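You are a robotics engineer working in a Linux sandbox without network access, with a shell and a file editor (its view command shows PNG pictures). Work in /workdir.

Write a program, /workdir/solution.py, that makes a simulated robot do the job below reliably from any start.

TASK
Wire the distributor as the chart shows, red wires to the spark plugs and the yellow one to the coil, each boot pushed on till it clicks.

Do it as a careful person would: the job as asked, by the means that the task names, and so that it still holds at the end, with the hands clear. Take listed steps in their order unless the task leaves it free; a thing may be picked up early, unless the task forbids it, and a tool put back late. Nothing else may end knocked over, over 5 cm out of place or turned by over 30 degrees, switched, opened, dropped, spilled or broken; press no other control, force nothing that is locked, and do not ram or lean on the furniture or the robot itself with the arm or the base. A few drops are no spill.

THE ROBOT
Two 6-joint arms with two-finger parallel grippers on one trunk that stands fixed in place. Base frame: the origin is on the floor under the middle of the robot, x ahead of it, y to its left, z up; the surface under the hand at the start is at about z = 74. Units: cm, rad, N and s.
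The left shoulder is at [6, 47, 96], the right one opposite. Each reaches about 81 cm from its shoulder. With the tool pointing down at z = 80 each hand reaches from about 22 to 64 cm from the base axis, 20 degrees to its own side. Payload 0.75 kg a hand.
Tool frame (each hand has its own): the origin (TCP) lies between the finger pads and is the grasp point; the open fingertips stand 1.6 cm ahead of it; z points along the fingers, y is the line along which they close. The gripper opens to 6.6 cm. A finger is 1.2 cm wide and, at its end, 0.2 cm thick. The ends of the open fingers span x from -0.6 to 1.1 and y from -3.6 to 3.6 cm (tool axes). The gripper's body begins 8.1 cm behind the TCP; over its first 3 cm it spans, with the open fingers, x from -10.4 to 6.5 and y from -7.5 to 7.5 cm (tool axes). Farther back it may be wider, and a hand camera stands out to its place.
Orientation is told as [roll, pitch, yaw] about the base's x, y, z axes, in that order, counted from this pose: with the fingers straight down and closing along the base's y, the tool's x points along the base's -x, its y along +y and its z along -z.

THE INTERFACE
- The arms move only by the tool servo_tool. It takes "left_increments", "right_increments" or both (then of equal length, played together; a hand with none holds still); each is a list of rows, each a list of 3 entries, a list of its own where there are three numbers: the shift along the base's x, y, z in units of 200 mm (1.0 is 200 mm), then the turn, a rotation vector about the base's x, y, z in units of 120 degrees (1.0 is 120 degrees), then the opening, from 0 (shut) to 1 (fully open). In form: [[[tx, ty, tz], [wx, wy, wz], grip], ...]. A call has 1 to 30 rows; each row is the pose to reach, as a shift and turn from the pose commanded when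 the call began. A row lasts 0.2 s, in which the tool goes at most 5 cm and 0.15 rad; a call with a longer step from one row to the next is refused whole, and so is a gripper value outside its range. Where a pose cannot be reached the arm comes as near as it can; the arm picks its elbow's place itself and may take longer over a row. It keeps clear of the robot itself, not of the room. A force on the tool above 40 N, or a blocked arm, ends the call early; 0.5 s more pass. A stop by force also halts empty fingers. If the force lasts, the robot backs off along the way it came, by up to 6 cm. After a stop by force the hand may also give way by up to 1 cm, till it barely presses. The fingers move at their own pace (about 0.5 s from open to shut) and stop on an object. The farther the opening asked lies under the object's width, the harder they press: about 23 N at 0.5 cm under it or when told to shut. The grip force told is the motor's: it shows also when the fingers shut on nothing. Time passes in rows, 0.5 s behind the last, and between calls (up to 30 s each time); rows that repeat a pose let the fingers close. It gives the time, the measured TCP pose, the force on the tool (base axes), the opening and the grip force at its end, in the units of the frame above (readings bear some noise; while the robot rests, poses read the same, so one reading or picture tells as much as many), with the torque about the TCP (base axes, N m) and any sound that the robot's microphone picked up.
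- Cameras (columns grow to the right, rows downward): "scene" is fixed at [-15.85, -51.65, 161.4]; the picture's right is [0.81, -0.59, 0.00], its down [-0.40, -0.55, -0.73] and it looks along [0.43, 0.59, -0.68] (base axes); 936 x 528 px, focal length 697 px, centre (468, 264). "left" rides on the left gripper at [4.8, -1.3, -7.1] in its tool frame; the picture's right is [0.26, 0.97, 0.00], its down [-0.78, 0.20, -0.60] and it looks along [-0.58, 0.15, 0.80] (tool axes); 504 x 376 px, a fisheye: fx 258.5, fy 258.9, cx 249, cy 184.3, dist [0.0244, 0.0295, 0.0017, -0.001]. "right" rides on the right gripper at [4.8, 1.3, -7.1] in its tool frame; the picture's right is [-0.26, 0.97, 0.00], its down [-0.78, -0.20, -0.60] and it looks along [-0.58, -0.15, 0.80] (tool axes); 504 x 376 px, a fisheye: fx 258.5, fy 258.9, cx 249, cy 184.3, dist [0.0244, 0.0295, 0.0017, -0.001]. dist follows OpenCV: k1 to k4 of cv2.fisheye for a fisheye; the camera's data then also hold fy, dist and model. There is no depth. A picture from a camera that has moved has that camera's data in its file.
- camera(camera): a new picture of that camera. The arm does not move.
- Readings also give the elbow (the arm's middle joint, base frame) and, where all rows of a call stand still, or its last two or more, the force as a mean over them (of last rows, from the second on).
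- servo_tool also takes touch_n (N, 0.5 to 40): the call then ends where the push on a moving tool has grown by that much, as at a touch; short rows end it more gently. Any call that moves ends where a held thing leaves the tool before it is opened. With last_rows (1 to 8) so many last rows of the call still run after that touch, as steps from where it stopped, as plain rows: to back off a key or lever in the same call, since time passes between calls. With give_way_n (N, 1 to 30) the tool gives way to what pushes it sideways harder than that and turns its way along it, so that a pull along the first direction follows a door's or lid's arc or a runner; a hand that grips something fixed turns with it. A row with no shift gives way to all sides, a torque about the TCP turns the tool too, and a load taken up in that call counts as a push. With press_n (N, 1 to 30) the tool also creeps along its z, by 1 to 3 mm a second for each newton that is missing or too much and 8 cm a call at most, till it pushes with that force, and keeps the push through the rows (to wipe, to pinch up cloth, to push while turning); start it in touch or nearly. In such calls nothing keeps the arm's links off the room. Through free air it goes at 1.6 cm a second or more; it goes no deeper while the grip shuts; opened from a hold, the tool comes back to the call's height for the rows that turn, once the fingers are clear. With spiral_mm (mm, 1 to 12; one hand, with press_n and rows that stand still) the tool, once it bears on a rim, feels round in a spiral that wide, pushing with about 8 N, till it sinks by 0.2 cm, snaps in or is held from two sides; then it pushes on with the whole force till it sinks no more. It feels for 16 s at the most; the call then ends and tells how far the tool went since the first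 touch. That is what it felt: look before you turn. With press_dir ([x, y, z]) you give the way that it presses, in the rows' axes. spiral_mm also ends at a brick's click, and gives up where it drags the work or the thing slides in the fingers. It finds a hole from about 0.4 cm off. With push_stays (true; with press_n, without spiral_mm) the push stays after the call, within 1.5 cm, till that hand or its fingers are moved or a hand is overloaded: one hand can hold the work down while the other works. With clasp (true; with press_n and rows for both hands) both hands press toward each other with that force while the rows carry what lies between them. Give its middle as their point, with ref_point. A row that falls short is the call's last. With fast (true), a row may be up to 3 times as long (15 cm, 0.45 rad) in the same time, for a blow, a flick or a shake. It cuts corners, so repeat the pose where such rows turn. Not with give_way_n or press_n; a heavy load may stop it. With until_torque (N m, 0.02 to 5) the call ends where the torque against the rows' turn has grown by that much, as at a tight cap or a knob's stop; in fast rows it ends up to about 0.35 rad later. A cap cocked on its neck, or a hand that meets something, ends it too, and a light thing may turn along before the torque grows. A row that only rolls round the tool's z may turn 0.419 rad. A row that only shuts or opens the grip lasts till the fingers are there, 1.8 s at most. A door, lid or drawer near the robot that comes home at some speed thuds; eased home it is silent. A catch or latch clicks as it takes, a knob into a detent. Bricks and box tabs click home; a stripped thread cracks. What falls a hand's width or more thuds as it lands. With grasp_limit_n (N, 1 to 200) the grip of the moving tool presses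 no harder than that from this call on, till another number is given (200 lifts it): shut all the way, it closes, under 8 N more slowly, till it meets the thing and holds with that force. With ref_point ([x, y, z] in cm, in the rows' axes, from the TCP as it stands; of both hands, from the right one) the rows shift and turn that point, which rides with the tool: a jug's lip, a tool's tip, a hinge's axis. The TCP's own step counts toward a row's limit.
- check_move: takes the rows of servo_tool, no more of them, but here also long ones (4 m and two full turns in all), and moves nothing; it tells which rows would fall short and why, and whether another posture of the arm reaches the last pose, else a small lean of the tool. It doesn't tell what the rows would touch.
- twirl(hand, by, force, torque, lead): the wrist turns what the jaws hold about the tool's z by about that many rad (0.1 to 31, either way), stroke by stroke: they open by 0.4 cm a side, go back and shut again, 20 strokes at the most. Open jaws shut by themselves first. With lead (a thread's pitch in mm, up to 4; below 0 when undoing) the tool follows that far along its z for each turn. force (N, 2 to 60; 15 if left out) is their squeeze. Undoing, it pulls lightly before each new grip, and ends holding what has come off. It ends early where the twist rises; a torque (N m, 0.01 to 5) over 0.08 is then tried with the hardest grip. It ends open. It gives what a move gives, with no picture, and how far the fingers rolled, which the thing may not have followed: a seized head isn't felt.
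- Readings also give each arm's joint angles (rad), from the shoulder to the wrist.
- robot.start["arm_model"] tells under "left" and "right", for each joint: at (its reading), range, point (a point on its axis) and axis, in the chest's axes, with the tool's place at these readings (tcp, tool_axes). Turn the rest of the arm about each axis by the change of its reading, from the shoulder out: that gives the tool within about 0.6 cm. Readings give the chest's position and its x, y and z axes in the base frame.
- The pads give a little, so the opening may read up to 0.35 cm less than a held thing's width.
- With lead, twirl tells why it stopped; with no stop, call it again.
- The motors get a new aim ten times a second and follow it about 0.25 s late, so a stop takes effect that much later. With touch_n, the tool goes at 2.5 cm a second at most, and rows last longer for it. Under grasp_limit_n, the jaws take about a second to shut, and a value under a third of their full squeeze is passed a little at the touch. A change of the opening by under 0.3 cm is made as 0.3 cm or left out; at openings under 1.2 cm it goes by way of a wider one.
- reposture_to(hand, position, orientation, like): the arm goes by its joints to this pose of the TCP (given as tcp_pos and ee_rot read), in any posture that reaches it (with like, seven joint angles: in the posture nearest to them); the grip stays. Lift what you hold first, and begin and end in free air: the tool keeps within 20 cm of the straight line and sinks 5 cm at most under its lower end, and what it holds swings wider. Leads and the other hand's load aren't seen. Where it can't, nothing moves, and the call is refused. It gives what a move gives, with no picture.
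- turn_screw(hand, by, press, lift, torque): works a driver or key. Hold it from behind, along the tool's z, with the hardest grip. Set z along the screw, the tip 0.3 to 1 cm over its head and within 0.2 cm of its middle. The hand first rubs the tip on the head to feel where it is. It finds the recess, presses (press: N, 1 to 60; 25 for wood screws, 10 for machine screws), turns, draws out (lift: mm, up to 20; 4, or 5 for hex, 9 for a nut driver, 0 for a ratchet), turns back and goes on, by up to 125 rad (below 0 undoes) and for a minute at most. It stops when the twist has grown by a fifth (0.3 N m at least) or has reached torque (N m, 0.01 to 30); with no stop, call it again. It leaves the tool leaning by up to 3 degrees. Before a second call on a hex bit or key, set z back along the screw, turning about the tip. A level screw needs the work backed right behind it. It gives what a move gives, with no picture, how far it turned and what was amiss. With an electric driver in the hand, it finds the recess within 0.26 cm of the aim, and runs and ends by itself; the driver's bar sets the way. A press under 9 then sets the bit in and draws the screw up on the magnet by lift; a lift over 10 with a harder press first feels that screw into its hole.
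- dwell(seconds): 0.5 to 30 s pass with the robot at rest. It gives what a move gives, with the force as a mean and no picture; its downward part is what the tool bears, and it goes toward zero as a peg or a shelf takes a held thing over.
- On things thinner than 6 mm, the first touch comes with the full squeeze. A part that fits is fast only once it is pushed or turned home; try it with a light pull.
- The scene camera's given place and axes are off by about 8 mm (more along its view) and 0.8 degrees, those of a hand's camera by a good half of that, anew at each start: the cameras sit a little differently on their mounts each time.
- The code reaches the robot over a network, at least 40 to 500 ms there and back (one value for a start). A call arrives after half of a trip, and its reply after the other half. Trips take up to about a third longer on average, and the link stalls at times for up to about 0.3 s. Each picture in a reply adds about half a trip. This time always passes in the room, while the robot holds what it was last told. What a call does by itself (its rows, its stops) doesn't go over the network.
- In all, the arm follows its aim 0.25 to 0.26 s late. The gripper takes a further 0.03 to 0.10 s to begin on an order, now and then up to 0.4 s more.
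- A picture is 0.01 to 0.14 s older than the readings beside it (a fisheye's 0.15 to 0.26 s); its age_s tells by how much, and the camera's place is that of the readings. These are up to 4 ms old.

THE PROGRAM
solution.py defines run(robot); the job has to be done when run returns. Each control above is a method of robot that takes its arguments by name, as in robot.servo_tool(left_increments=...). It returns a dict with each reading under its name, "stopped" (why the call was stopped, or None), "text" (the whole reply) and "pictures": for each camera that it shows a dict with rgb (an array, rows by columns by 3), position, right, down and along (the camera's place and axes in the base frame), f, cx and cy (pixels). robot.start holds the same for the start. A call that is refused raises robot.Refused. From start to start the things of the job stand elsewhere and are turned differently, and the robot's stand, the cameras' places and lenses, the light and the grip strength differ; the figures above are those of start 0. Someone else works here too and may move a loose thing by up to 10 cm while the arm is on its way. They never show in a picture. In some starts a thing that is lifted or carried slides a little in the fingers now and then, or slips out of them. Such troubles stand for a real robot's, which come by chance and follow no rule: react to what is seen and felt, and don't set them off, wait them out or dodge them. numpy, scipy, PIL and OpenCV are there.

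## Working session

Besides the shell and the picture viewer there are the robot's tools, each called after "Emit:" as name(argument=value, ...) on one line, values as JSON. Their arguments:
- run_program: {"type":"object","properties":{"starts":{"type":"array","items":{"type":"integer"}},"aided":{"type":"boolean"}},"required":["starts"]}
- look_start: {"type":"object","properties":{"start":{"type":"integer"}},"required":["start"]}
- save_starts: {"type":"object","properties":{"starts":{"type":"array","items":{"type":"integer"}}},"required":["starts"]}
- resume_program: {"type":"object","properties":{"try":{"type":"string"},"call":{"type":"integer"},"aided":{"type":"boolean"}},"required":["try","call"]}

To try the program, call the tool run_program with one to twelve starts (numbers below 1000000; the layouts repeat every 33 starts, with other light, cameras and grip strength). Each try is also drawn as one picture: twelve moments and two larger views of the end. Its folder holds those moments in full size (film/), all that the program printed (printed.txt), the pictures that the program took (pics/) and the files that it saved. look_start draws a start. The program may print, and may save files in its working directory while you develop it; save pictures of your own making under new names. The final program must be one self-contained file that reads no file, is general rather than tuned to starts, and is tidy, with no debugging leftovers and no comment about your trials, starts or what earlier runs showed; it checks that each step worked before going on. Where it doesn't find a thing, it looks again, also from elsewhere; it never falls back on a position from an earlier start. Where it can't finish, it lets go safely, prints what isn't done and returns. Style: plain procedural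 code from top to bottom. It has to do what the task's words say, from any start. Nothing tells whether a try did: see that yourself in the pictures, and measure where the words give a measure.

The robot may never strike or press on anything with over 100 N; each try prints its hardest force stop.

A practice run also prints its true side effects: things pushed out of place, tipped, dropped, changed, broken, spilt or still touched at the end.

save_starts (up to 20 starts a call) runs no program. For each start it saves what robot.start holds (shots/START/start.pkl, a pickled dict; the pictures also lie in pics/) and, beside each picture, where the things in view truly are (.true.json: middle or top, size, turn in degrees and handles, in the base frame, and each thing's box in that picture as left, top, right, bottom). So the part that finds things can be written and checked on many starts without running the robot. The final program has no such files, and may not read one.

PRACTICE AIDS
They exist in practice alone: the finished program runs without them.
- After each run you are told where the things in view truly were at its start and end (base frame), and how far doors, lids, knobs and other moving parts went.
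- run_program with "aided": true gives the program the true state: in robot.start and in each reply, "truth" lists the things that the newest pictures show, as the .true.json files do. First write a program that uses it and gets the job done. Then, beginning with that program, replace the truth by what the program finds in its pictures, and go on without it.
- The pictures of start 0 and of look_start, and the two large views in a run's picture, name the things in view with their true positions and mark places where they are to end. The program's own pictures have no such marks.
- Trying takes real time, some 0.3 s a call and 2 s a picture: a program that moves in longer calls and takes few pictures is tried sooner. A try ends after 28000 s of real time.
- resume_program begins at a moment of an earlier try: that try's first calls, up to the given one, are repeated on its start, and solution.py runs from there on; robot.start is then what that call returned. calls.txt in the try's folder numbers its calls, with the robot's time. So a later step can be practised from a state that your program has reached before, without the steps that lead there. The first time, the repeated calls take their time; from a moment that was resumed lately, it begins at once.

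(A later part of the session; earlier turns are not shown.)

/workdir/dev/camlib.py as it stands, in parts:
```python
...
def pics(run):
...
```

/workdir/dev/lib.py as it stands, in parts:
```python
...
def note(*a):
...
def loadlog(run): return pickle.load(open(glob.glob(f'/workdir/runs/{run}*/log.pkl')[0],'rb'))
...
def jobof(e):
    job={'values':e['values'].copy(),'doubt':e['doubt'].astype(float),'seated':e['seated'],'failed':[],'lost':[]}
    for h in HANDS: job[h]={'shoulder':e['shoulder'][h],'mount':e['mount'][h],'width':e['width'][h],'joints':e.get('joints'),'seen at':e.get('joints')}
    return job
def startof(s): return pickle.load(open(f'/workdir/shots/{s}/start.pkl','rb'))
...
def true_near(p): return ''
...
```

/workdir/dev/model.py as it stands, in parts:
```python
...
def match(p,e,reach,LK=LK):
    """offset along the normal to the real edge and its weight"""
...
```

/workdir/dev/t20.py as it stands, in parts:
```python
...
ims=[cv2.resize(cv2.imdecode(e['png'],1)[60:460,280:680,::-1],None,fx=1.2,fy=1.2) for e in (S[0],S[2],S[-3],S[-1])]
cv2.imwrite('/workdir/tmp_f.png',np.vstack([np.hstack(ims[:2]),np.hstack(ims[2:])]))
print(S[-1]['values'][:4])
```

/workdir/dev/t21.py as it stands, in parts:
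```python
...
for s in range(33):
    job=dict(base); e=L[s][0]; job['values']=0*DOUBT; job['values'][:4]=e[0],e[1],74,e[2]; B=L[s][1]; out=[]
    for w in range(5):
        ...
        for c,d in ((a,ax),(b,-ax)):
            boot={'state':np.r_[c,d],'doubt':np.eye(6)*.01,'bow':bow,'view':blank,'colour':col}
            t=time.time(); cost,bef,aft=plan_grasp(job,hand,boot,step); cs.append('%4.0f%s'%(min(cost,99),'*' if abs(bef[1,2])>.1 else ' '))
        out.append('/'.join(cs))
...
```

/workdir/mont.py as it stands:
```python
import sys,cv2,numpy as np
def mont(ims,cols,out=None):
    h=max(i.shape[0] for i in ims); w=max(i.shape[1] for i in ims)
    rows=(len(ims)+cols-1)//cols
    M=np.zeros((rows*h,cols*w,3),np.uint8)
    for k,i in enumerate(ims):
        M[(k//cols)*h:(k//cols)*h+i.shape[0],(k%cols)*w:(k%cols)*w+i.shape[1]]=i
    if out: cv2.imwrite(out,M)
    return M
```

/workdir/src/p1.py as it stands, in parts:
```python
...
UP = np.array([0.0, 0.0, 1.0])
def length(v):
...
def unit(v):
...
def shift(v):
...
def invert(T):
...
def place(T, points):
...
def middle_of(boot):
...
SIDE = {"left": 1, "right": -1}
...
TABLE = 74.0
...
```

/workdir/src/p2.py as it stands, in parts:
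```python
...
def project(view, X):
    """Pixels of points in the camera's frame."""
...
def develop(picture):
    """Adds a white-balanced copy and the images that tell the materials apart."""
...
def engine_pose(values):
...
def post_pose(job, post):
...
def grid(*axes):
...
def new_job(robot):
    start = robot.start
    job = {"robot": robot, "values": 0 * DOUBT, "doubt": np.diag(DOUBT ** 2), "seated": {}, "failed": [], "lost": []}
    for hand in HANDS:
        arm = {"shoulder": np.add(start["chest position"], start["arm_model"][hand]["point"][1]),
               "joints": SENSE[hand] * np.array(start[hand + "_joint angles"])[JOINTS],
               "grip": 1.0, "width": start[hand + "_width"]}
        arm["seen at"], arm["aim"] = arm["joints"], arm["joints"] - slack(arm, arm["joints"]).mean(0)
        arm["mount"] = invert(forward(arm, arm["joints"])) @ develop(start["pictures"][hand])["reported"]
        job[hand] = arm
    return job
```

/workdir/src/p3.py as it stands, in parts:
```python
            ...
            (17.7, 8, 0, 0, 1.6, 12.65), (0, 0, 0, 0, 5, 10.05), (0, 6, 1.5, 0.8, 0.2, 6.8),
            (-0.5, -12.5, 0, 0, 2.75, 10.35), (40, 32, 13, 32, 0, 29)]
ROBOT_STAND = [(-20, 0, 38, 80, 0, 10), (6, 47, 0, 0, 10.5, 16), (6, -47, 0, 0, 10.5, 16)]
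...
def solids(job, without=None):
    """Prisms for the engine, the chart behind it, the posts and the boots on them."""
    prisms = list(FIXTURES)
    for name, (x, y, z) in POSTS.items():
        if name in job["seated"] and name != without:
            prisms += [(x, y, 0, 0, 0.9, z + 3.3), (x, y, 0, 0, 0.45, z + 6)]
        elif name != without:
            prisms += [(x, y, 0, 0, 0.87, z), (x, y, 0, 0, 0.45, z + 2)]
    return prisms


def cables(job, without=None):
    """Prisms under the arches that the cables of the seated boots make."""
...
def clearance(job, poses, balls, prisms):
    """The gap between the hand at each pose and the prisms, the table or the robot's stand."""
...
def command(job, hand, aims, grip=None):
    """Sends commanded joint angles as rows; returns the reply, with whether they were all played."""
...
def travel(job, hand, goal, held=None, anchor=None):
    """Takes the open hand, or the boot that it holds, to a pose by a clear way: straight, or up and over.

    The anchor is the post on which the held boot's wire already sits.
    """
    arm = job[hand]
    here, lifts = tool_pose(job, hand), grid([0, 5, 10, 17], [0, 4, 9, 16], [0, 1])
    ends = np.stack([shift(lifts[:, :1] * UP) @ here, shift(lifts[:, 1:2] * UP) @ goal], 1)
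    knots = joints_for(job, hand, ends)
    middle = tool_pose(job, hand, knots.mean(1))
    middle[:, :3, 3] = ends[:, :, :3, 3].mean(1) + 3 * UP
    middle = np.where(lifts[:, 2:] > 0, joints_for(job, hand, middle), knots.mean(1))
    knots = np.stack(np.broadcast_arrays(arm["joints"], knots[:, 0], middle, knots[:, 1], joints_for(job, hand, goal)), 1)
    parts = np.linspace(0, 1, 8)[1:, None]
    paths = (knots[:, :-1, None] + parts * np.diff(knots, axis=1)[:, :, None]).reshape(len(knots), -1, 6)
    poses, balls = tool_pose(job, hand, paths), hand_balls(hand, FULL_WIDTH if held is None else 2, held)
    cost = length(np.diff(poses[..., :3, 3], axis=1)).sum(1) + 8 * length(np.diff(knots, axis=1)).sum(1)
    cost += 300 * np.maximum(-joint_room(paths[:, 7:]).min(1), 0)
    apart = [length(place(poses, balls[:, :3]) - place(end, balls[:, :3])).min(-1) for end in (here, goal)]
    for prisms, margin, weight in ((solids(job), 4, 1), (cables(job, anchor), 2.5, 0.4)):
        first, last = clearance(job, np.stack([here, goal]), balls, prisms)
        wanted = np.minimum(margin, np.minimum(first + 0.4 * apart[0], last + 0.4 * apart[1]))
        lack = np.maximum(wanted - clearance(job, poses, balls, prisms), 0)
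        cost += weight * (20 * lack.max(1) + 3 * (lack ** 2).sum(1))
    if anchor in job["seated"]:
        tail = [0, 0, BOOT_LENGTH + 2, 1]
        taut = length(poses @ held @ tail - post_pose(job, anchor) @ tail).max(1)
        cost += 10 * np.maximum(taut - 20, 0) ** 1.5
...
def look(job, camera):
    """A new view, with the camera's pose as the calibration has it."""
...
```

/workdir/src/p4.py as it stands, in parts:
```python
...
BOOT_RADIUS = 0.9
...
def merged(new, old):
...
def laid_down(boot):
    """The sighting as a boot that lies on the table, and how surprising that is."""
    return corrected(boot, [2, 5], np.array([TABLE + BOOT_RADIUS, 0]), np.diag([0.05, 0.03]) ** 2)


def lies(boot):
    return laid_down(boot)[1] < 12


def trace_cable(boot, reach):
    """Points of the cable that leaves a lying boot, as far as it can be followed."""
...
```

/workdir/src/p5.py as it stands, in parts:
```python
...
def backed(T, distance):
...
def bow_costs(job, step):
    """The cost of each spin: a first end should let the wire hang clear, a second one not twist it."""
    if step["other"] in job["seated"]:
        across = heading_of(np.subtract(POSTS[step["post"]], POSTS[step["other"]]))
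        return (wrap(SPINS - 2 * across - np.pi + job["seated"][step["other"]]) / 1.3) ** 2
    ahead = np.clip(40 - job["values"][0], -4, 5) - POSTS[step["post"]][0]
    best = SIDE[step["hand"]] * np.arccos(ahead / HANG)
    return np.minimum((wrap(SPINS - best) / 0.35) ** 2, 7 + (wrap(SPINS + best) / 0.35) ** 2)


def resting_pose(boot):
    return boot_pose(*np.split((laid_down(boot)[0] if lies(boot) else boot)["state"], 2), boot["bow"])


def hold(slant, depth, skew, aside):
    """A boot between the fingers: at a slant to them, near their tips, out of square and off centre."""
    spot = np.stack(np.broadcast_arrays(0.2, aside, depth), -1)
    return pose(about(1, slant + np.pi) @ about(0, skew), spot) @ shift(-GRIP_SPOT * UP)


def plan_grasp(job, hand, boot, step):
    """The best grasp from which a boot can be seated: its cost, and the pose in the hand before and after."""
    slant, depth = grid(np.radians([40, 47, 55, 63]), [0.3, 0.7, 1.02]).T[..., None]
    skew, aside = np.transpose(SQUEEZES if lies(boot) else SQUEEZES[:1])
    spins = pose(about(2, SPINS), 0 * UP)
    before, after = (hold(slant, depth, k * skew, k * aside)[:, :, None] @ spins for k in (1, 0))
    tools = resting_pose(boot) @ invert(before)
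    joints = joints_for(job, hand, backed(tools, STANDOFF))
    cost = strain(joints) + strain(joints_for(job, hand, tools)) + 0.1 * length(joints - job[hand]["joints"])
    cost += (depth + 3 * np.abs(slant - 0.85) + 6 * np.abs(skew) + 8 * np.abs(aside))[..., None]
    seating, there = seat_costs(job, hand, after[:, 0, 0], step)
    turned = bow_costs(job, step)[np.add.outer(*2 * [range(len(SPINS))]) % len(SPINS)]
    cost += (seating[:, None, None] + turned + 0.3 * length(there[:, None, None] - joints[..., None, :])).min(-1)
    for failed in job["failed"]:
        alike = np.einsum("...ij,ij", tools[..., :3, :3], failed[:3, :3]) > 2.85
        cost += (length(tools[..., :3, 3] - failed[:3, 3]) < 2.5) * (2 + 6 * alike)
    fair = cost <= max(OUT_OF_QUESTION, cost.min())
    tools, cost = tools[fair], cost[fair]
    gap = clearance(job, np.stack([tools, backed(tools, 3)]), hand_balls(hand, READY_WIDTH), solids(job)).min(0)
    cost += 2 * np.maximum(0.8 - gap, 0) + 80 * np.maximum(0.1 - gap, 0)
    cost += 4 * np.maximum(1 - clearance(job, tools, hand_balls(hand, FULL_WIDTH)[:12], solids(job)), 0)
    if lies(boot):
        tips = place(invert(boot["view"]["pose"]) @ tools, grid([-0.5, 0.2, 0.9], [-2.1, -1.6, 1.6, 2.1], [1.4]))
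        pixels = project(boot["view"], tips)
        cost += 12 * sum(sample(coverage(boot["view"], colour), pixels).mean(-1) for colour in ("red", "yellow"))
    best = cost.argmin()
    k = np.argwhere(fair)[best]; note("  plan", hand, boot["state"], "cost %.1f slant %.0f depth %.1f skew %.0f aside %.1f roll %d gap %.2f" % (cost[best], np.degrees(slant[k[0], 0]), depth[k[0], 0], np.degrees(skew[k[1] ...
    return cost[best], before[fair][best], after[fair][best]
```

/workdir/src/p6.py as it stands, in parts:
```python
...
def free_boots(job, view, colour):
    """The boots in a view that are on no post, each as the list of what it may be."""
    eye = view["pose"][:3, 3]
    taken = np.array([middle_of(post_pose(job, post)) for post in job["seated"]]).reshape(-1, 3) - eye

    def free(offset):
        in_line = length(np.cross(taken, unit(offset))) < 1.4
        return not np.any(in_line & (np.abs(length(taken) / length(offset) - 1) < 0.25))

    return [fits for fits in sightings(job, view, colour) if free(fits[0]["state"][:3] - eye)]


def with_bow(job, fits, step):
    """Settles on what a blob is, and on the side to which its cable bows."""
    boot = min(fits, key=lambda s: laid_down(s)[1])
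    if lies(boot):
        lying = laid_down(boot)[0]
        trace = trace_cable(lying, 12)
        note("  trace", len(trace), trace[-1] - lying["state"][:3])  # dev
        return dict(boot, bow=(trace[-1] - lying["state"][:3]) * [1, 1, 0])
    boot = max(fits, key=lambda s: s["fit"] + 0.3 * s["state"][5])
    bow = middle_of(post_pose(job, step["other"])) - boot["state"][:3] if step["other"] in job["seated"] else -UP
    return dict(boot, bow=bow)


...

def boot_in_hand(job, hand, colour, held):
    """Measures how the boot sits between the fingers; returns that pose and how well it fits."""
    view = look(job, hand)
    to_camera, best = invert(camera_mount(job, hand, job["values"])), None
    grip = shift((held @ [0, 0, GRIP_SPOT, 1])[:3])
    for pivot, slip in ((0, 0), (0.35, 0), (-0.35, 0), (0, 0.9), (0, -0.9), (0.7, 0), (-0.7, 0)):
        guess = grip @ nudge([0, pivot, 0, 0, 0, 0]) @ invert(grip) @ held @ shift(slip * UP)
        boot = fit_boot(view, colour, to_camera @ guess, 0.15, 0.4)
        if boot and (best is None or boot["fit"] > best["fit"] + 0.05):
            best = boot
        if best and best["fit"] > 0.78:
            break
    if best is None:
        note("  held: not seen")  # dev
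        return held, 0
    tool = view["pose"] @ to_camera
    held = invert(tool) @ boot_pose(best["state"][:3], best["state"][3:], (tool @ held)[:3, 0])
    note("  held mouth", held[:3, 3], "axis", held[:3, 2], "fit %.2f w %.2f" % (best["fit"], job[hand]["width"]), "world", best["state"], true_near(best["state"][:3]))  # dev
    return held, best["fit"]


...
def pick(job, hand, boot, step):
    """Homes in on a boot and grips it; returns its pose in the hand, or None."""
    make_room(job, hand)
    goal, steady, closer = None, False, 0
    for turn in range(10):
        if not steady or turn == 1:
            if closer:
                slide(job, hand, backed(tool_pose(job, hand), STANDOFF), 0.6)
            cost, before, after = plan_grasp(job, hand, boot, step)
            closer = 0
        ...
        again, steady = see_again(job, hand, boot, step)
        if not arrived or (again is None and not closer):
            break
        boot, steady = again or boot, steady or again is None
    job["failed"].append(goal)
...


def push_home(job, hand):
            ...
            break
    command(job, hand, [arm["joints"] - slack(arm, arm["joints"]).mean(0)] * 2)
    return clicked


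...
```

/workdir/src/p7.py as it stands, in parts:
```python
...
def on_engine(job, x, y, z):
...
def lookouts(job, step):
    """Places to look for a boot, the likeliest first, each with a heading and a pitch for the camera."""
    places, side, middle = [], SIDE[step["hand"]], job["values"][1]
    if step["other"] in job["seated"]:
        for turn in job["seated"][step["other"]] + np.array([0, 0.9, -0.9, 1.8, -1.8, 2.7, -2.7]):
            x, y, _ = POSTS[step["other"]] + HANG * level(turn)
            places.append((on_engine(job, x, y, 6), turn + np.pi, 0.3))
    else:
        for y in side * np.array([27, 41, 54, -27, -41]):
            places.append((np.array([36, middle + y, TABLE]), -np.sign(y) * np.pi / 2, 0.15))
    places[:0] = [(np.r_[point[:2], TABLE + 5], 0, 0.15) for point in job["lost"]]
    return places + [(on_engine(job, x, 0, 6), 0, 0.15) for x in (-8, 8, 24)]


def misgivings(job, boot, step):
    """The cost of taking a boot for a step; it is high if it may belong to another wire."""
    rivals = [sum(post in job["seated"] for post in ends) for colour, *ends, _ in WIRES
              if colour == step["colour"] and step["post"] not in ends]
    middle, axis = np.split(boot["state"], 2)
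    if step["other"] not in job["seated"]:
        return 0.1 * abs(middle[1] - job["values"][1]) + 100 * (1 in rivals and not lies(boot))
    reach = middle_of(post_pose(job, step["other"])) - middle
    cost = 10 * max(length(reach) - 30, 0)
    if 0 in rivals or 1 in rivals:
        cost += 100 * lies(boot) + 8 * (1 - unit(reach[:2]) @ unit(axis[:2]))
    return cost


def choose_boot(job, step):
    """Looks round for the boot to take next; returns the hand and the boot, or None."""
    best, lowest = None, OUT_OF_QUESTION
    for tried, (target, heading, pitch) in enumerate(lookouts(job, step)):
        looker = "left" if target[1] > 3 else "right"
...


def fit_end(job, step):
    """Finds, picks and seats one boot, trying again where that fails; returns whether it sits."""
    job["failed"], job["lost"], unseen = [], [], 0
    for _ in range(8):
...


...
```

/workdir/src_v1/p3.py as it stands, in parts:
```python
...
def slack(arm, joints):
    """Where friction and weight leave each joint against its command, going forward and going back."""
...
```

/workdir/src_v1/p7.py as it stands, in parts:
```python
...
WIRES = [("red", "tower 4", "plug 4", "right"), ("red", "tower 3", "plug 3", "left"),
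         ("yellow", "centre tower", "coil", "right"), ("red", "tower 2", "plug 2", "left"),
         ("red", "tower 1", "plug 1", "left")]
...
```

```bash
cd /workdir && cat > nt.sh <<'EOF'
#!/bin/bash
# nt.sh run from to [exclude-regex]
sed -n "$2,$3p" runs/$1*/notes.txt | grep -Ev "${4:-route|miss|track|cmd.*None $|push|trace}" | sed 's/  */ /g; s/\[ /[/g; s/ \]/]/g; s/left joints allow.*//; s/right joints allow.*//' | cut -c1-${W:-170}
EOF
grep -n "===" runs/016_start32/notes.txt | head -8;  ./nt.sh 016_start32 60 330
```

```text
66:=== step tower 4 call 37
130:=== result tower 4 True 
132:=== step plug 4 call 65
183:=== step plug 4 call 81
236:=== step tower 3 call 97
327:=== result tower 3 True 
329:=== step plug 3 call 130
368:=== step plug 3 call 138
=== step tower 4 call 37
 option [33.73 -22.63 74.76 1. -0.05 0.02] doubt 2.3 fit 1.00 bow [12.87 -5.6 -0.] TRUE [33.4, -22.7, 74.9] y-93 t90
 plan right [33.73 -22.63 74.76 1. -0.05 0.02] cost 7.8 slant 55 depth 1.0 skew -14 aside 0.0 roll 270 gap 0.10
 option [63.85 -23.73 74.39 -1. 0.05 -0.04] doubt 2.4 fit 0.97 bow [-13.36 -4.48 -0.] TRUE [63.2, -24.1, 74.9] y-93 t90
 plan right [63.85 -23.73 74.39 -1. 0.05 -0.04] cost 15.4 slant 55 depth 1.0 skew 14 aside 0.0 roll 90 gap 0.10
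 plan right [33.73 -22.63 74.76 1. -0.05 0.02] cost 7.8 slant 55 depth 1.0 skew -14 aside 0.0 roll 270 gap 0.10
 off [-0.65 0.35 1.75 -6.95 3.57 22.08]
 again [33.89 -22.64 75.26 0.99 -0.04 0.07] surprise 0.8 fit 0.95 lying 2.2 TRUE [33.4, -22.7, 74.9] y-93 t90
 plan right [33.89 -22.64 75.26 0.99 -0.04 0.07] cost 7.9 slant 55 depth 1.0 skew -14 aside 0.0 roll 270 gap 0.10
 off [-0.01 -0. -0. -0.18 0.04 5.95]
 again [33.9 -22.63 75.27 1. -0.04 0.06] surprise 0.1 fit 0.92 lying 7.8 TRUE [33.4, -22.7, 74.9] y-93 t90
 off [-0.01 0. -0. -0.02 -0.1 -0.01]
 held mouth [1.58 0.07 1.41] axis [-0.82 0.01 -0.57] fit 1.00 w 1.69 world [33.84 -22.85 75.36 0.96 -0.27 -0.01] TRUE [33.4, -22.9, 75.1] y-105 t91
 seat tower 4 spin 290 cost 3.5 [1.13 0.45 1.77 -1.39 0.66 1.89]
 held mouth [1.59 0.08 1.4] axis [-0.83 0.01 -0.56] fit 0.99 w 1.69 world [39.32 -2.55 91.21 0.02 0. 1.] TRUE [39.1, -2.6, 91.1] y-72 t1
 over [0.05 -0.03 4.27] lean [0.02 -0.]
 held mouth [1.62 0.08 1.35] axis [-0.84 0.01 -0.55] fit 1.00 w 1.69 world [39.19 -2.52 89.44 0.02 0.01 1.] TRUE [39.0, -2.6, 89.3] y-72 t1
 over [-0.06 -0.02 2.49] lean [0.01 0.01]
 held mouth [1.63 0.09 1.31] axis [-0.83 0.02 -0.56] fit 0.96 w 1.69 world [39.15 -2.49 88.15 -0.01 -0. 1.] TRUE [39.1, -2.5, 88.0] y-71 t1
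 over [-0.04 0.02 1.2] lean [-0.01 -0.01]
 TEXT 60 
 cmd right 1 t 159.6 F [-5.0, -4.9, 17.9] w 1.67 None snap
 held mouth [1.71 0.11 1.2] axis [-0.83 0.02 -0.55] fit 0.94 w 1.67 world [39.14 -2.53 87.03 0. 0.01 1.] TRUE [39.2, -2.6, 86.9] y-71 t4
=== result tower 4 True 
=== step plug 4 call 65
 option [57.05 -18.73 79.57 -0.08 0.96 -0.26] doubt 102.2 fit 0.98 bow [-6.37 12.15 -0.] TRUE [56.6, -19.8, 80.9] y162 t30
 option [62.35 20.78 76.05 -0.98 0.09 0.2] doubt 148.4 fit 0.97 bow [-11.64 7.23 -0.] TRUE [62.9, 20.2, 74.9] y-94 t90
 option [33.64 22.95 77.4 0.86 0.04 0.51] doubt 106.6 fit 0.83 bow [13.12 3.52 -0.] TRUE [33.2, 22.4, 74.9] y-94 t90
 option [63.11 33.39 75.24 -0.95 0.31 0.09] doubt 252.2 fit 0.99 bow [-6.24 11.75 -0.] TRUE [63.4, 33.1, 74.9] y-110 t90
 option [55.15 26.97 75.03 -0.97 -0.19 0.15] doubt 158.1 fit 0.99 bow [-13.81 -2.55 -0.] TRUE [55.2, 26.8, 75.0] y-77 t88
 option [26.39 19.71 75.42 0.95 0.25 0.18] doubt 105.9 fit 0.97 bow [11.72 7.25 -0.] TRUE [26.3, 19.7, 75.1] y-81 t83
 option [48.9 26.12 71.36 0.83 -0.09 -0.55] doubt 149.4 fit 0.58 bow [9.67 0.87 -0.] TRUE [55.2, 26.8, 75.0] y-77 t88
 option [62.6 20.59 75.34 -0.99 0.08 0.1] doubt 150.8 fit 0.99 bow [-12.73 5.72 -0.] TRUE [62.9, 20.2, 74.9] y-94 t90
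=== step plug 4 call 81
 option [57.13 -18.62 79.46 -0.08 0.97 -0.23] doubt 102.1 fit 0.97 bow [-6.29 12.27 -0.] TRUE [56.6, -19.8, 80.9] y162 t30
 option [62.45 20.77 75.89 -0.98 0.09 0.19] doubt 149.1 fit 0.98 bow [-11.62 7.23 -0.] TRUE [62.9, 20.2, 74.9] y-94 t90
 option [33.76 23.03 77.69 0.86 0.03 0.51] doubt 106.6 fit 0.82 bow [13.14 3.58 -0.] TRUE [33.2, 22.4, 74.9] y-94 t90
 option [63.41 33.47 74.74 -0.94 0.33 0.03] doubt 255.6 fit 0.99 bow [-6. 12. -0.] TRUE [63.4, 33.1, 74.9] y-110 t90
 option [55.12 27.01 75.16 -0.97 -0.18 0.16] doubt 157.7 fit 0.99 bow [-13.81 -2.52 -0.] TRUE [55.2, 26.8, 75.0] y-77 t88
 option [26.41 19.74 75.45 0.95 0.25 0.2] doubt 105.9 fit 0.99 bow [11.66 7.28 -0.] TRUE [26.3, 19.7, 75.1] y-81 t83
 option [63.01 20.46 74.66 -1. 0.07 0.06] doubt 154.6 fit 0.99 bow [-12.77 5.73 -0.] TRUE [62.9, 20.2, 74.9] y-94 t90
 option [49.16 26.19 71.52 0.83 -0.08 -0.55] doubt 150.0 fit 0.52 bow [8.66 0.7 -0.] TRUE [55.2, 26.8, 75.0] y-77 t88
=== step tower 3 call 97
 option [33.44 23.48 78.03 0.76 0.14 0.64] doubt 102.3 fit 0.75 bow [-0. -0. -1.] TRUE [33.2, 22.4, 74.9] y-94 t90
 option [55.02 27.08 75.4 -0.97 -0.16 0.2] doubt 2.7 fit 0.99 bow [-13.72 -2.37 -0.] TRUE [55.2, 26.8, 75.0] y-77 t88
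 plan left [55.02 27.08 75.4 -0.97 -0.16 0.2] cost 22.3 slant 63 depth 1.0 skew 0 aside 0.0 roll 270 gap -0.01
 option [63.5 33.48 74.7 -0.94 0.34 -0.] doubt 3.3 fit 0.96 bow [-10.94 8.81 -0.] TRUE [63.4, 33.1, 74.9] y-110 t90
 plan left [63.5 33.48 74.7 -0.94 0.34 -0.] cost 137.3 slant 40 depth 1.0 skew 14 aside 0.0 roll 240 gap -1.38
 option [48.98 26.15 72.74 0.97 -0.07 0.24] doubt 2.6 fit 0.61 bow [10.28 0.77 -0.] TRUE [55.2, 26.8, 75.0] y-77 t88
 plan left [48.98 26.15 72.74 0.97 -0.07 0.24] cost 70.6 slant 63 depth 0.7 skew -27 aside 0.0 roll 100 gap -0.58
 option [62.53 20.68 75.28 -1. 0.08 0.06] doubt 2.1 fit 0.97 bow [-12.76 5.73 -0.] TRUE [62.9, 20.2, 74.9] y-94 t90
 plan left [62.53 20.68 75.28 -1. 0.08 0.06] cost 86.3 slant 47 depth 1.0 skew 0 aside -0.5 roll 230 gap -0.77
 option [35.4 43.41 75.15 0.85 -0.35 -0.39] doubt 4.3 fit 0.99 bow [13.9 -0.23 -0.] TRUE [35.5, 43.4, 74.9] y-110 t90
 plan left [35.4 43.41 75.15 0.85 -0.35 -0.39] cost 8.9 slant 55 depth 1.0 skew 0 aside 0.0 roll 90 gap 0.07
 option [33.34 23.66 76.49 0.84 0.31 0.44] doubt 2.4 fit 0.89 bow [13.25 3.73 -0.] TRUE [33.2, 22.4, 74.9] y-94 t90
 plan left [33.34 23.66 76.49 0.84 0.31 0.44] cost 12.1 slant 55 depth 1.0 skew 0 aside 0.0 roll 90 gap 0.03
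 option [47.83 25.32 72.46 0.91 -0.3 -0.29] doubt 2.5 fit 0.60 bow [7.84 -0.97 -0.] TRUE [55.2, 26.8, 75.0] y-77 t88
 plan left [47.83 25.32 72.46 0.91 -0.3 -0.29] cost 42.8 slant 63 depth 1.0 skew -27 aside 0.0 roll 120 gap -0.30
 plan left [35.4 43.41 75.15 0.85 -0.35 -0.39] cost 8.9 slant 55 depth 1.0 skew 0 aside 0.0 roll 90 gap 0.07
 off [0.42 0.46 -1.16 -0.87 -1.72 22.41]
 again [35.43 43.39 75.37 0.9 -0.32 -0.08] surprise 2.8 fit 0.94 lying 2.8 TRUE [35.5, 43.4, 74.9] y-110 t90
 plan left [35.43 43.39 75.37 0.9 -0.32 -0.08] cost 7.3 slant 55 depth 1.0 skew 0 aside 0.0 roll 90 gap 0.09
 off [0.01 -0. 0. -0.02 -0. 6.26]
 again [35.42 43.4 75.45 0.93 -0.34 -0.] surprise 0.7 fit 0.88 lying 12.7 TRUE [35.5, 43.4, 74.9] y-110 t90
 off [0.01 -0. 0.01 0.25 0.01 -0.46]
 again [35.43 43.39 75.49 0.94 -0.34 0.02] surprise 0.2 fit 0.88 lying 18.6 TRUE [35.5, 43.4, 74.9] y-110 t90
 off [0.06 -0.04 0.04 -0.09 0.08 -0.45]
 again [35.43 43.4 75.45 0.94 -0.34 0.04] surprise 0.1 fit 0.86 lying 13.2 TRUE [35.5, 43.4, 74.9] y-110 t90
 off [0.04 -0.02 0.03 -0.07 0.08 -0.22]
 held mouth [1.15 0.03 1.78] axis [-0.82 0.01 -0.57] fit 0.83 w 1.69 world [35.4 43.44 75.32 0.95 -0.32 0.02] TRUE [35.5, 43.4, 75.0] y-110 t90
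 seat tower 3 spin 70 cost 4.5 [-1.18 0.46 1.76 1.43 0.67 -1.93]
 held mouth [1.13 0.02 1.83] axis [-0.82 0.01 -0.57] fit 0.88 w 1.67 world [39.67 2.5 91.45 -0.01 0.01 1.] TRUE [39.4, 2.3, 91.4] y-109 t0
 over [0.38 -0.17 4.5] lean [-0.01 0.01]
 held mouth [1.13 0.03 1.82] axis [-0.82 0.01 -0.57] fit 0.87 w 1.67 world [39.44 2.71 89.57 -0. 0. 1.] TRUE [39.2, 2.6, 89.5] y-109 t1
 over [0.15 0.01 2.63] lean [-0. 0.]
 held mouth [1.17 -0.01 1.79] axis [-0.83 0.02 -0.56] fit 0.89 w 1.67 world [39.25 2.67 88.07 0.01 0.01 1.] TRUE [39.0, 2.5, 88.0] y-109 t1
 over [-0.05 -0.05 1.14] lean [0.01 0.01]
 TEXT 125 
 cmd left 1 t 293.8 F [4.0, -1.8, 14.7] w 1.67 None snap
 held mouth [1.23 0. 1.7] axis [-0.84 0.02 -0.54] fit 0.88 w 1.67 world [39.25 2.73 86.98 0.02 -0.03 1.] TRUE [39.1, 2.6, 86.9] y-109 t2
=== result tower 3 True 
=== step plug 3 call 130
```

```bash
cd /workdir && ./nt.sh 016_start32 329 368 | head -24; n=$(grep -n "step plug 2 call 288" runs/016_start32/notes.txt | cut -d: -f1); W=330 ./nt.sh 016_start32 $n $((n+22)) 'track|push|trace'; n=$(grep -n "step plug 1 call 392" runs/016_start32/notes.txt | cut -d: -f1);  ./nt.sh 016_start32 $((n+40)) $((n+90)) | grep -v option | head -20
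```

```text
=== step plug 3 call 130
 option [43.11 11.23 95.15 0.14 0.99 0.] doubt 15.7 fit 0.60 bow [-3.83 -8.5 -8.22] TRUE [39.1, 2.6, 86.9] y-109 t1
 plan left [43.11 11.23 95.15 0.14 0.99 0.] cost 4.8 slant 47 depth 1.0 skew 0 aside 0.0 roll 140 gap 3.44
 plan right [43.11 11.23 95.15 0.14 0.99 0.] cost 112.8 slant 47 depth 0.3 skew 0 aside 0.0 roll 60 gap 7.27
 option [52.12 21.92 77.52 -0.23 -0.94 -0.25] doubt 100.5 fit 0.98 bow [-5.33 -12.99 -0.] TRUE [52.0, 22.9, 80.3] y46 t29
 option [34.43 23.34 77.76 0.94 0.03 0.35] doubt 106.4 fit 0.81 bow [13.2 3.51 -0.] TRUE [33.2, 22.4, 74.9] y-94 t90
 option [55.1 26.99 74.8 -0.97 -0.14 0.22] doubt 116.6 fit 0.97 bow [-13.84 -2.59 -0.] TRUE [55.2, 26.8, 74.9] y-80 t90
 option [62.95 19.8 74.19 -0.99 0.08 -0.08] doubt 120.3 fit 0.97 bow [-12.67 6.26 -0.] TRUE [62.7, 19.8, 74.9] y-97 t90
 option [48.1 25.85 71.15 1. -0.04 0.04] doubt 110.6 fit 0.60 bow [9.22 0.49 -0.] TRUE [55.2, 26.8, 74.9] y-80 t90
 option [50.85 25.33 70.88 -0.55 0.37 0.75] doubt 109.3 fit 0.44 bow [-13.11 0.69 -0.] TRUE [55.2, 26.8, 74.9] y-80 t90
 option [32.25 23.21 77.97 0.83 -0.15 -0.54] doubt 104.1 fit 0.80 bow [13.09 3.42 -0.] TRUE [33.2, 22.4, 74.9] y-94 t90
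 option [26.42 19.81 75.36 0.91 0.07 -0.41] doubt 103.7 fit 0.99 bow [11.78 7.22 -0.] TRUE [26.3, 19.7, 75.1] y-80 t84
 option [57.21 26.78 72.67 -0.98 -0.21 -0.02] doubt 134.1 fit 1.00 bow [-13.87 -2.66 -0.] TRUE [55.2, 26.8, 74.9] y-80 t90
 plan left [43.11 11.23 95.15 0.14 0.99 0.] cost 4.8 slant 47 depth 1.0 skew 0 aside 0.0 roll 140 gap 3.44
 off [1.06 -1.7 -0.79 -21.03 6.34 10.04]
 moved? [(array([43.93, 10.16, 91.23, -0.24, -0.16, -0.01]), 451), (array([42.74, 8.3 , 91.77, -0.28, 0.24, -0.09]), 283), (array([43.6 , 9.33, 91.51, -0.2 , 0.01, -0.04]
=== step plug 3 call 138
=== step plug 2 call 288
 route [5 0 1] cost 114 cable lack 2.7
 TEXT 289 
 cmd left 27 t 638.4 F [-9.8, 14.4, -5.8] w 6.59 stopped in row 15 (left hand): the force on the tool passed its limit at 40 N (the readings are from after the stop); the commanded pose is now the measured one 
 option [34.9 0.44 91.7 0.66 0.25 0.7] doubt 12.6 fit 0.42 bow [-0.76 -2.96 -4.78] TRUE [36.6, 0.2, 88.2] y-92 t9
 plan left [34.9 0.44 91.7 0.66 0.25 0.7] cost 5.8 slant 40 depth 1.0 skew 0 aside 0.0 roll 350 gap 0.96
 plan right [34.9 0.44 91.7 0.66 0.25 0.7] cost 12.0 slant 47 depth 1.0 skew 0 aside 0.0 roll 300 gap 0.58
 option [56.2 28.39 73.34 -0.97 -0.06 -0.25] doubt 206.2 fit 0.96 bow [-14.31 -2.19 -0.] TRUE [55.2, 26.8, 74.9] y-80 t90
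 route [0 0 0] cost 33 cable lack 0.0
 TEXT 291 
 cmd left 18 t 640.7 F [-9.1, 9.1, -6.9] w 6.59 stopped in row 6 (left hand): the force on the tool passed its limit at 40 N (the readings are from after the stop); the commanded pose is now the measured one 
 option [54.47 26.76 76.05 -0.97 -0.23 0.06] doubt 174.7 fit 0.98 bow [-14. -2.27 -0.] TRUE [55.2, 26.8, 74.9] y-80 t90
 option [63.38 20.46 74.63 -0.99 0.11 -0.03] doubt 194.0 fit 0.99 bow [-12.79 5.92 -0.] TRUE [62.7, 19.8, 74.9] y-97 t90
 option [50.42 28.38 70.87 0.93 0.11 -0.36] doubt 196.9 fit 0.50 bow [9.53 2.18 -0.] TRUE [55.2, 26.8, 74.9] y-80 t90
 plan left [34.9 0.44 91.7 0.66 0.25 0.7] cost 5.8 slant 40 depth 1.0 skew 0 aside 0.0 roll 350 gap 0.96
 off [0.62 -0.19 -0.68 -3.4 -11.32 2.59]
 route [0 0 1] cost 19 cable lack 0.0
 plan left [25.44 3. 94.12 0.49 0.09 0.87] cost 6.6 slant 40 depth 1.0 skew 0 aside 0.0 roll 110 gap 4.82
 plan right [25.44 3. 94.12 0.49 0.09 0.87] cost 31.1 slant 47 depth 0.3 skew 0 aside 0.0 roll 310 gap 6.83
 plan left [25.44 3. 94.12 0.49 0.09 0.87] cost 6.6 slant 40 depth 1.0 skew 0 aside 0.0 roll 110 gap 4.82
 off [1.18 -0.21 1.48 -18.35 -0.9 10.38]
 moved? [(array([37.64, 1.62, 88.05, 0.11, -0.01, 0.86]), 293), (array([37.78, 1.48, 88.18, 0.08, 0.14, 0.84]), 287)] TRUE [33.9, 2.6, 86.9] y126 t2
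=== step plug 1 call 408
 plan left [39.58 -8.03 92.24 -0.11 0.99 -0.08] cost 5.0 slant 47 depth 0.7 skew 0 aside 0.0 roll 50 gap 1.54
 plan right [39.58 -8.03 92.24 -0.11 0.99 -0.08] cost 39.1 slant 47 depth 0.3 skew 0 aside 0.0 roll 90 gap 0.14
 plan left [39.58 -8.03 92.24 -0.11 0.99 -0.08] cost 5.0 slant 47 depth 0.7 skew 0 aside 0.0 roll 50 gap 1.54
 off [0.61 0.69 -1.62 -3.28 -55.06 16.31]
 moved? [(array([39.76, -1.35, 88.44, 0.05, 0.63, 0.17]), 118), (array([39.72, -1.24, 88.51, 0.11, 0.78, 0.5]), 75), (array([39.25, -8.18, 91.49, -0.27, -0.09, 0.84]), 92
=== step plug 1 call 414
```

```bash
cd /workdir && cat > dev/pics.py <<'EOF'
# pics.py run from to [cols] : montage of logged pictures between two calls
from lib import *
L=loadlog(sys.argv[1]); a,b=int(sys.argv[2]),int(sys.argv[3]); cols=int(sys.argv[4]) if len(sys.argv)>4 else 3
E=[e for e in L if a<=e['call']<=b]
if len(sys.argv)>5: E=[e for e in E if e['camera'] in sys.argv[5]]
ims=[]
for e in E:
    im=cv2.imdecode(e['png'],1)[:,:,::-1].copy()
    if e['camera']=='scene':
        u=project(e,place(invert(e['pose'])@engine_pose(e['values']),np.array([[4,0,10.]])))[0].astype(int)
        x=int(np.clip(u[0]-252,0,936-504)); y=int(np.clip(u[1]-188,0,528-376)); im=im[y:y+376,x:x+504].copy()
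    cv2.putText(im,'%d %s'%(e['call'],e['camera']),(5,370),0,.6,(0,255,255),2); ims.append(im)
    if 'joints' in e: print(e['call'],e['camera'],e['pose'][:3,3],e['joints'],e.get('tracked'))
while len(ims)%cols: ims.append(0*ims[0])
im=np.vstack([np.hstack(ims[k:k+cols]) for k in range(0,len(ims),cols)])
s=min(1,1500/im.shape[1]); cv2.imwrite('/workdir/tmp_f.png',cv2.resize(im,None,fx=s,fy=s,interpolation=cv2.INTER_AREA))
EOF
cd dev && python pics.py 016_start32 283 295; grep "seat tower 2" ../runs/016_start32/notes.txt; grep "TEXT 289" ../runs/016_start32/notes.txt | cut -c100-700
```

```text
285 left [26.01 -6.76 88.91] [-1.33  0.93  0.91  0.82  1.44 -1.89] True
290 left [ 34.57   7.61 105.35] [-0.97  0.66  0.84  0.31  1.64 -0.47] True
292 left [ 35.76  12.06 104.38] [-0.91  0.6   1.    0.22  1.6  -0.11] True
294 left [ 30.31   6.36 104.73] [-0.89  0.38  1.39 -0.32  1.07 -0.64] True
  seat tower 2 spin 30 cost 7.5 [-1.33  0.88  0.85  0.81  1.51 -1.83]
hardest at 40 N | stopped in row 15 (left hand): the force on the tool passed its limit at 40 N (the readings are from after the stop); the commanded pose is now the measured one
```

View /workdir/tmp_f.png

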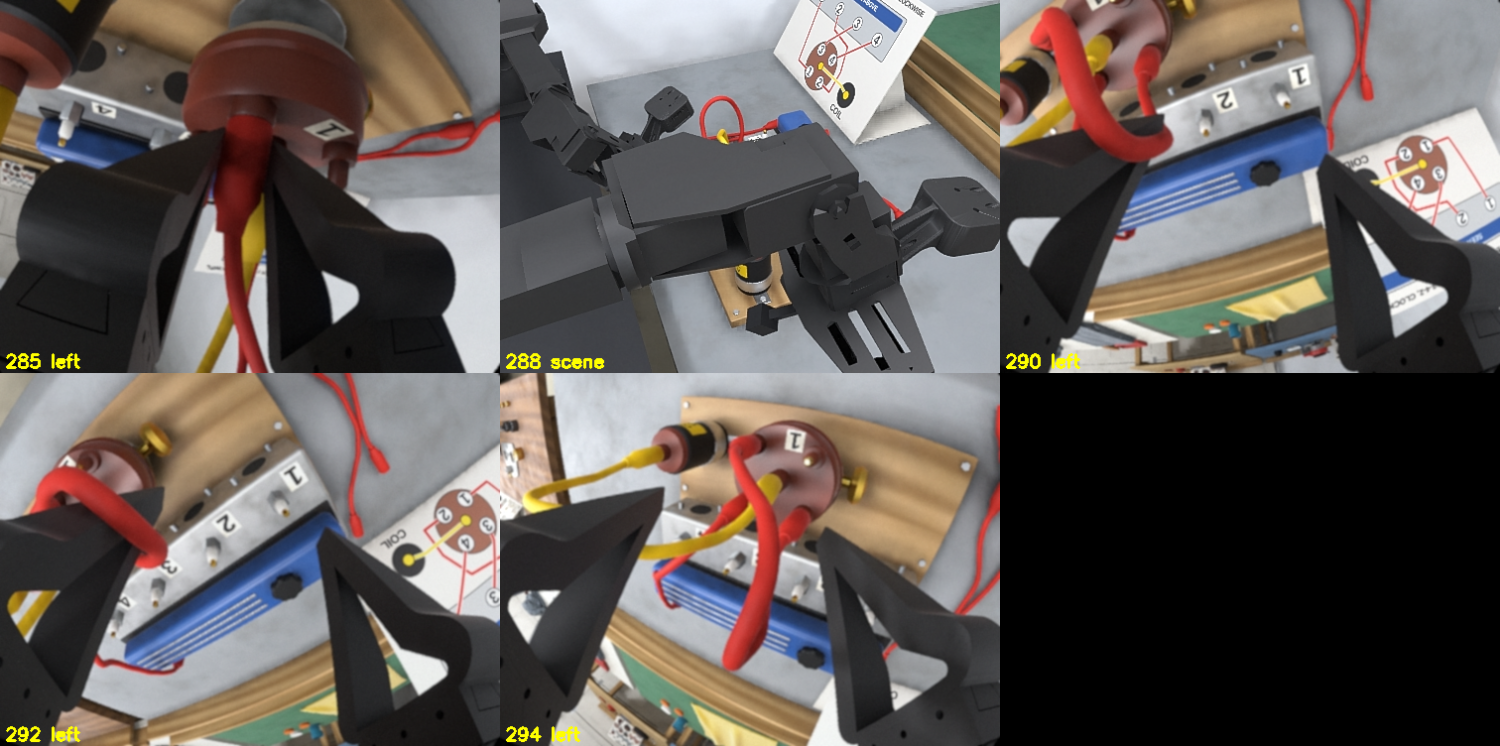

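```bash
cd /workdir/dev && cat > t23.py <<'EOF'
from lib import *
ims=[]
for s in (0,1,7,14,25,32):
    v=develop(startof(s)['pictures']['scene']); im=v['rgb'][:,:,::-1].copy(); T=invert(v['reported'])
    for y,c in ((60,(0,255,0)),(70,(255,0,0)),(80,(0,0,255)),(-50,(0,255,0)),(-60,(255,0,0))):
        P=np.array([[x,y,74.] for x in range(15,90,2)]); 
        for u in project(v,place(T,P)): cv2.circle(im,(int(u[0]),int(u[1])),2,c,-1)
    for x,c in ((15,(255,255,0)),(80,(255,0,255))):
        for u in project(v,place(T,np.array([[x,y,74.] for y in range(-60,80,3)]))): cv2.circle(im,(int(u[0]),int(u[1])),2,c,-1)
    ims.append(cv2.resize(im,None,fx=.7,fy=.7,interpolation=cv2.INTER_AREA))
cv2.imwrite('/workdir/tmp_f.png',np.vstack([np.hstack(ims[k:k+2]) for k in (0,2,4)]))
EOF
python t23.py
```

```text
(no output)
```

View /workdir/tmp_f.png

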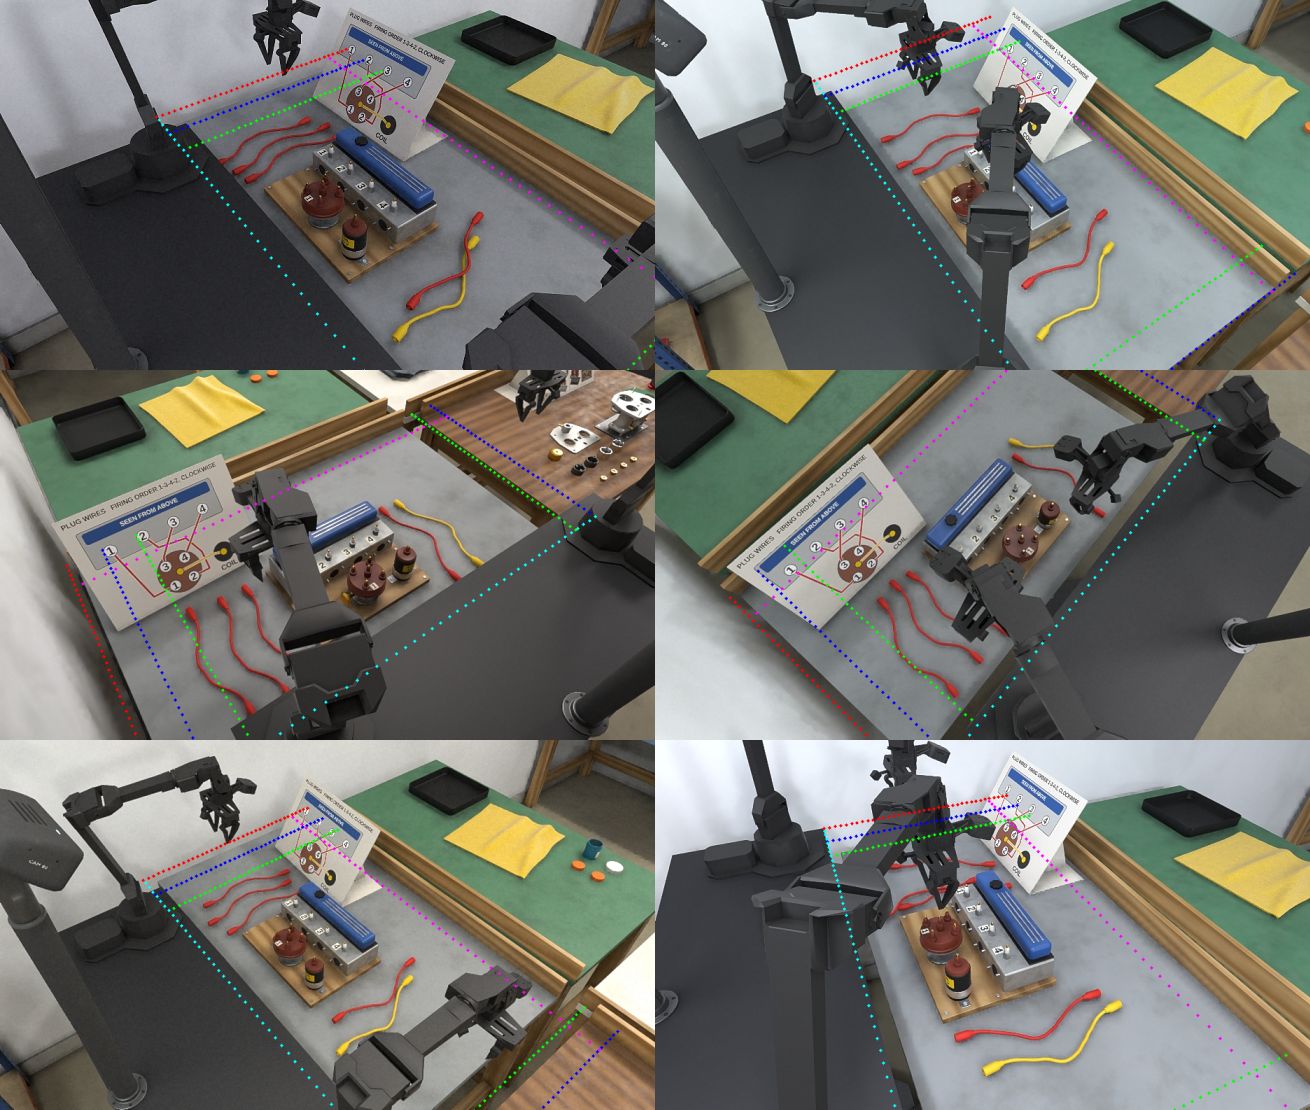

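```bash
cd /workdir && python - <<'EOF'
def sub(f,a,b,n=1):
    p=open(f).read(); assert p.count(a)>=1,(f,a); open(f,'w').write(p.replace(a,b))
sub('src/p3.py','(40, 32, 13, 32, 0, 29)]','(40, 32, 13, 32, 0, 29), (0, 90, 90, 30, 0, 90)]')
sub('src/p3.py','the engine, the chart behind it, the posts','the engine, the chart, the wall, the posts')
sub('src/p3.py','(cables(job, anchor), 2.5, 0.4)','(cables(job, anchor), 6, 0.5)')
sub('src/p3.py','grid([0, 5, 10, 17], [0, 4, 9, 16], [0, 1])','grid([0, 5, 11, 18], [0, 4, 10, 18], [0, 1])')
sub('src/p4.py','np.diag([0.05, 0.03]) ** 2)','np.diag([0.3, 0.04]) ** 2)')
sub('src/p4.py','''def lies(boot):
    return laid_down(boot)[1] < 12


''','')
sub('src/p5.py','(laid_down(boot)[0] if lies(boot) else boot)','(laid_down(boot)[0] if boot["lies"] else boot)')
sub('src/p5.py','SQUEEZES if lies(boot) else','SQUEEZES if boot["lies"] else')
sub('src/p5.py','''    tools = resting_pose(boot) @ invert(before)
''','''    tools = resting_pose(boot) @ invert(before)
    sunk = shift(boot["lies"] * (job["values"][2] + BOOT_RADIUS - middle_of(resting_pose(boot))[2]) * UP)
''')
sub('src/p5.py','gap = clearance(job, np.stack([tools, backed(tools, 3)]), hand','gap = clearance(job, sunk @ np.stack([tools, backed(tools, 3)]), hand')
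sub('src/p5.py','    if lies(boot):','    if boot["lies"]:')
sub('src/p5.py','np.clip(40 - job["values"][0], -4, 5)','np.clip(37 - job["values"][0], -4, 2)')
sub('src/p5.py','''def hold(slant''','''def misgivings(job, boot, step):
    """The cost of taking a boot for a step; it is high if it may be none, or belong to another wire."""
    rivals = [sum(post in job["seated"] for post in ends) for colour, *ends, _ in WIRES
              if colour == step["colour"] and step["post"] not in ends]
    middle, axis = np.split(boot["state"], 2)
    height, give = middle[2] - TABLE, 3 * np.sqrt(boot["doubt"][2, 2])
    cost = 40 * max(0.8 - boot["fit"], 0) + 15 * sum(length(middle - point) < 3 for point in job["shunned"])
    if step["other"] not in job["seated"]:
        cost += 0.1 * abs(middle[1] - job["values"][1])
        return cost + (1 in rivals) * (1.2 * max(height - 2, 0) + 100 * (height - give > 3))
    reach = middle_of(post_pose(job, step["other"])) - middle
    cost += 10 * max(length(reach) - 29 - give / 2, 0)
    if 0 in rivals or 1 in rivals:
        cost += 1.5 * max(6 - height, 0) + 100 * (height + give < 3) + 6 * (1 - unit(reach[:2]) @ unit(axis[:2]))
    return cost


def hold(slant''')
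p=open('src/p7.py').read(); a=p.index('def misgivings'); b=p.index('def choose_boot'); open('src/p7.py','w').write(p[:a]+p[b:])
p=open('src/p6.py').read(); a=p.index('def with_bow'); b=p.index('def boot_in_hand')
p=p[:a]+'''def settled(job, fits, step):
    """Settles on what a blob is: whether it lies or hangs, and the side to which its cable bows."""
    boot = max(fits, key=lambda s: s["fit"] + 0.3 * s["state"][5])
    flat, anchored = min(fits, key=lambda s: laid_down(s)[1]), step["other"] in job["seated"]
    lying, surprise = laid_down(flat)
    if surprise < 12 and not (anchored and boot["state"][2] > TABLE + 3):
        trace = trace_cable(lying, 12)
        note("  trace", len(trace), trace[-1] - lying["state"][:3])  # dev
        return dict(flat, lies=True, bow=(trace[-1] - lying["state"][:3]) * [1, 1, 0])
    return dict(boot, lies=False, bow=post_pose(job, step["other"])[:3, 3] - boot["state"][:3] if anchored else -UP)


def see_again(job, hand, boot, step):
    """Looks at a boot anew; returns it (or None), and whether it is where it was."""
    blobs = free_boots(job, look(job, hand), boot["colour"])
    matches = [merged(s, boot) for fits in blobs for s in fits]
    if matches and min(surprise for _, surprise in matches) < 25:
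        again, surprise = min(matches, key=lambda match: match[1] - 20 * match[0]["fit"])
        note("  again", again["state"], "surprise %.1f fit %.2f lying %.1f" % (surprise, again["fit"], laid_down(again)[1]), true_near(again["state"][:3]))  # dev
        return dict(again, bow=boot["bow"], lies=laid_down(again)[1] < 12), True
    near = [fits for fits in blobs if length(fits[0]["state"][:3] - boot["state"][:3]) < 3.5]
    note("  moved?", [(s["state"], round(x)) for s, x in matches], true_near(boot["state"][:3]))  # dev
    if not near:
        return None, False
    again = settled(job, near[0], step)
    return dict(again, bow=boot["bow"]) if again["state"][3:] @ boot["state"][3:] > 0.9 else again, False


'''+p[b:]
open('src/p6.py','w').write(p)
sub('src/p6.py','if free(fits[0]["state"][:3] - eye)]','if fits[0]["fit"] > 0.62 and free(fits[0]["state"][:3] - eye)]')
sub('src/p7.py','with_bow(','settled(')
sub('src/p6.py','''    goal, steady, closer = None, False, 0
''','''    spot, steady, closer = boot["state"][:3], False, 0
''')
sub('src/p6.py','''        if not arrived or (again is None and not closer):
            break
''','''        if not closer and (again is None or misgivings(job, again, step) > 50):
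            job["shunned"].append(spot)
            break
        if not arrived:
            break
''')
sub('src/p6.py','''    command(job, hand, [arm["joints"] - slack(arm, arm["joints"]).mean(0)] * 2)
''','''    command(job, hand, np.linspace(arm["aim"], arm["joints"] - slack(arm, arm["joints"]).mean(0), 5)[1:])
''')
sub('src/p7.py','job["failed"], job["lost"], unseen = [], [], 0','job["failed"], job["shunned"], job["lost"], unseen = [], [], [], 0')
sub('src/p2.py',', "failed": [], "lost": []}','}')
sub('src/p7.py','turn + np.pi, 0.3))','turn + np.pi, 0.55))')
sub('src/p7.py','''        for y in side * np.array([27, 41, 54, -27, -41]):
            places.append((np.array([36, middle + y, TABLE]), -np.sign(y) * np.pi / 2, 0.15))
''','''        for y in SIDE[step["hand"]] * np.array([27, 41, -27, -41]):
            places.append((on_engine(job, 4, y, 0), -np.sign(y) * np.pi / 2, 0.15))
''')
sub('src/p7.py','''    places, side, middle = [], SIDE[step["hand"]], job["values"][1]
''','''    places = []
''')
sub('dev/lib.py',"'failed':[],","'failed':[],'shunned':[],")
sub('dev/t21.py',"'colour':col}\n            t=","'colour':col,'lies':True}\n            t=")
sub('dev/t21.py',"job=dict(base);","job=dict(base,failed=[]);")
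EOF
python build.py dev && cd dev && python t21.py | grep -E "^(5|15|18|23|25|28) "
```

```text
5 [30.4  9.4]    3 /  16*    4 /  12     3 /  12*   10*/  61     3 /  13* 0.09
15 [41.  0.]    3 /  15*    3 /  12     3 /  12    22*/  99     3 /  17* 0.06
18 [31.6 10.6]    3 /  15*    4 /  13     3 /  13    30*/  92     3 /  11  0.08
23 [29.8  4.6]    3 /  21*    4 /  12     3 /  12    65 /  12*   11 /   8* 0.06
25 [33.8 16.6]   30*/  50*    4 /  15*    3 /  33     6 /  26*    5 /  14  0.07
28 [32.4 -0.6]    4 /  15*    4 /  12     3 /  11     9*/  14*    3 /  12  0.09
```

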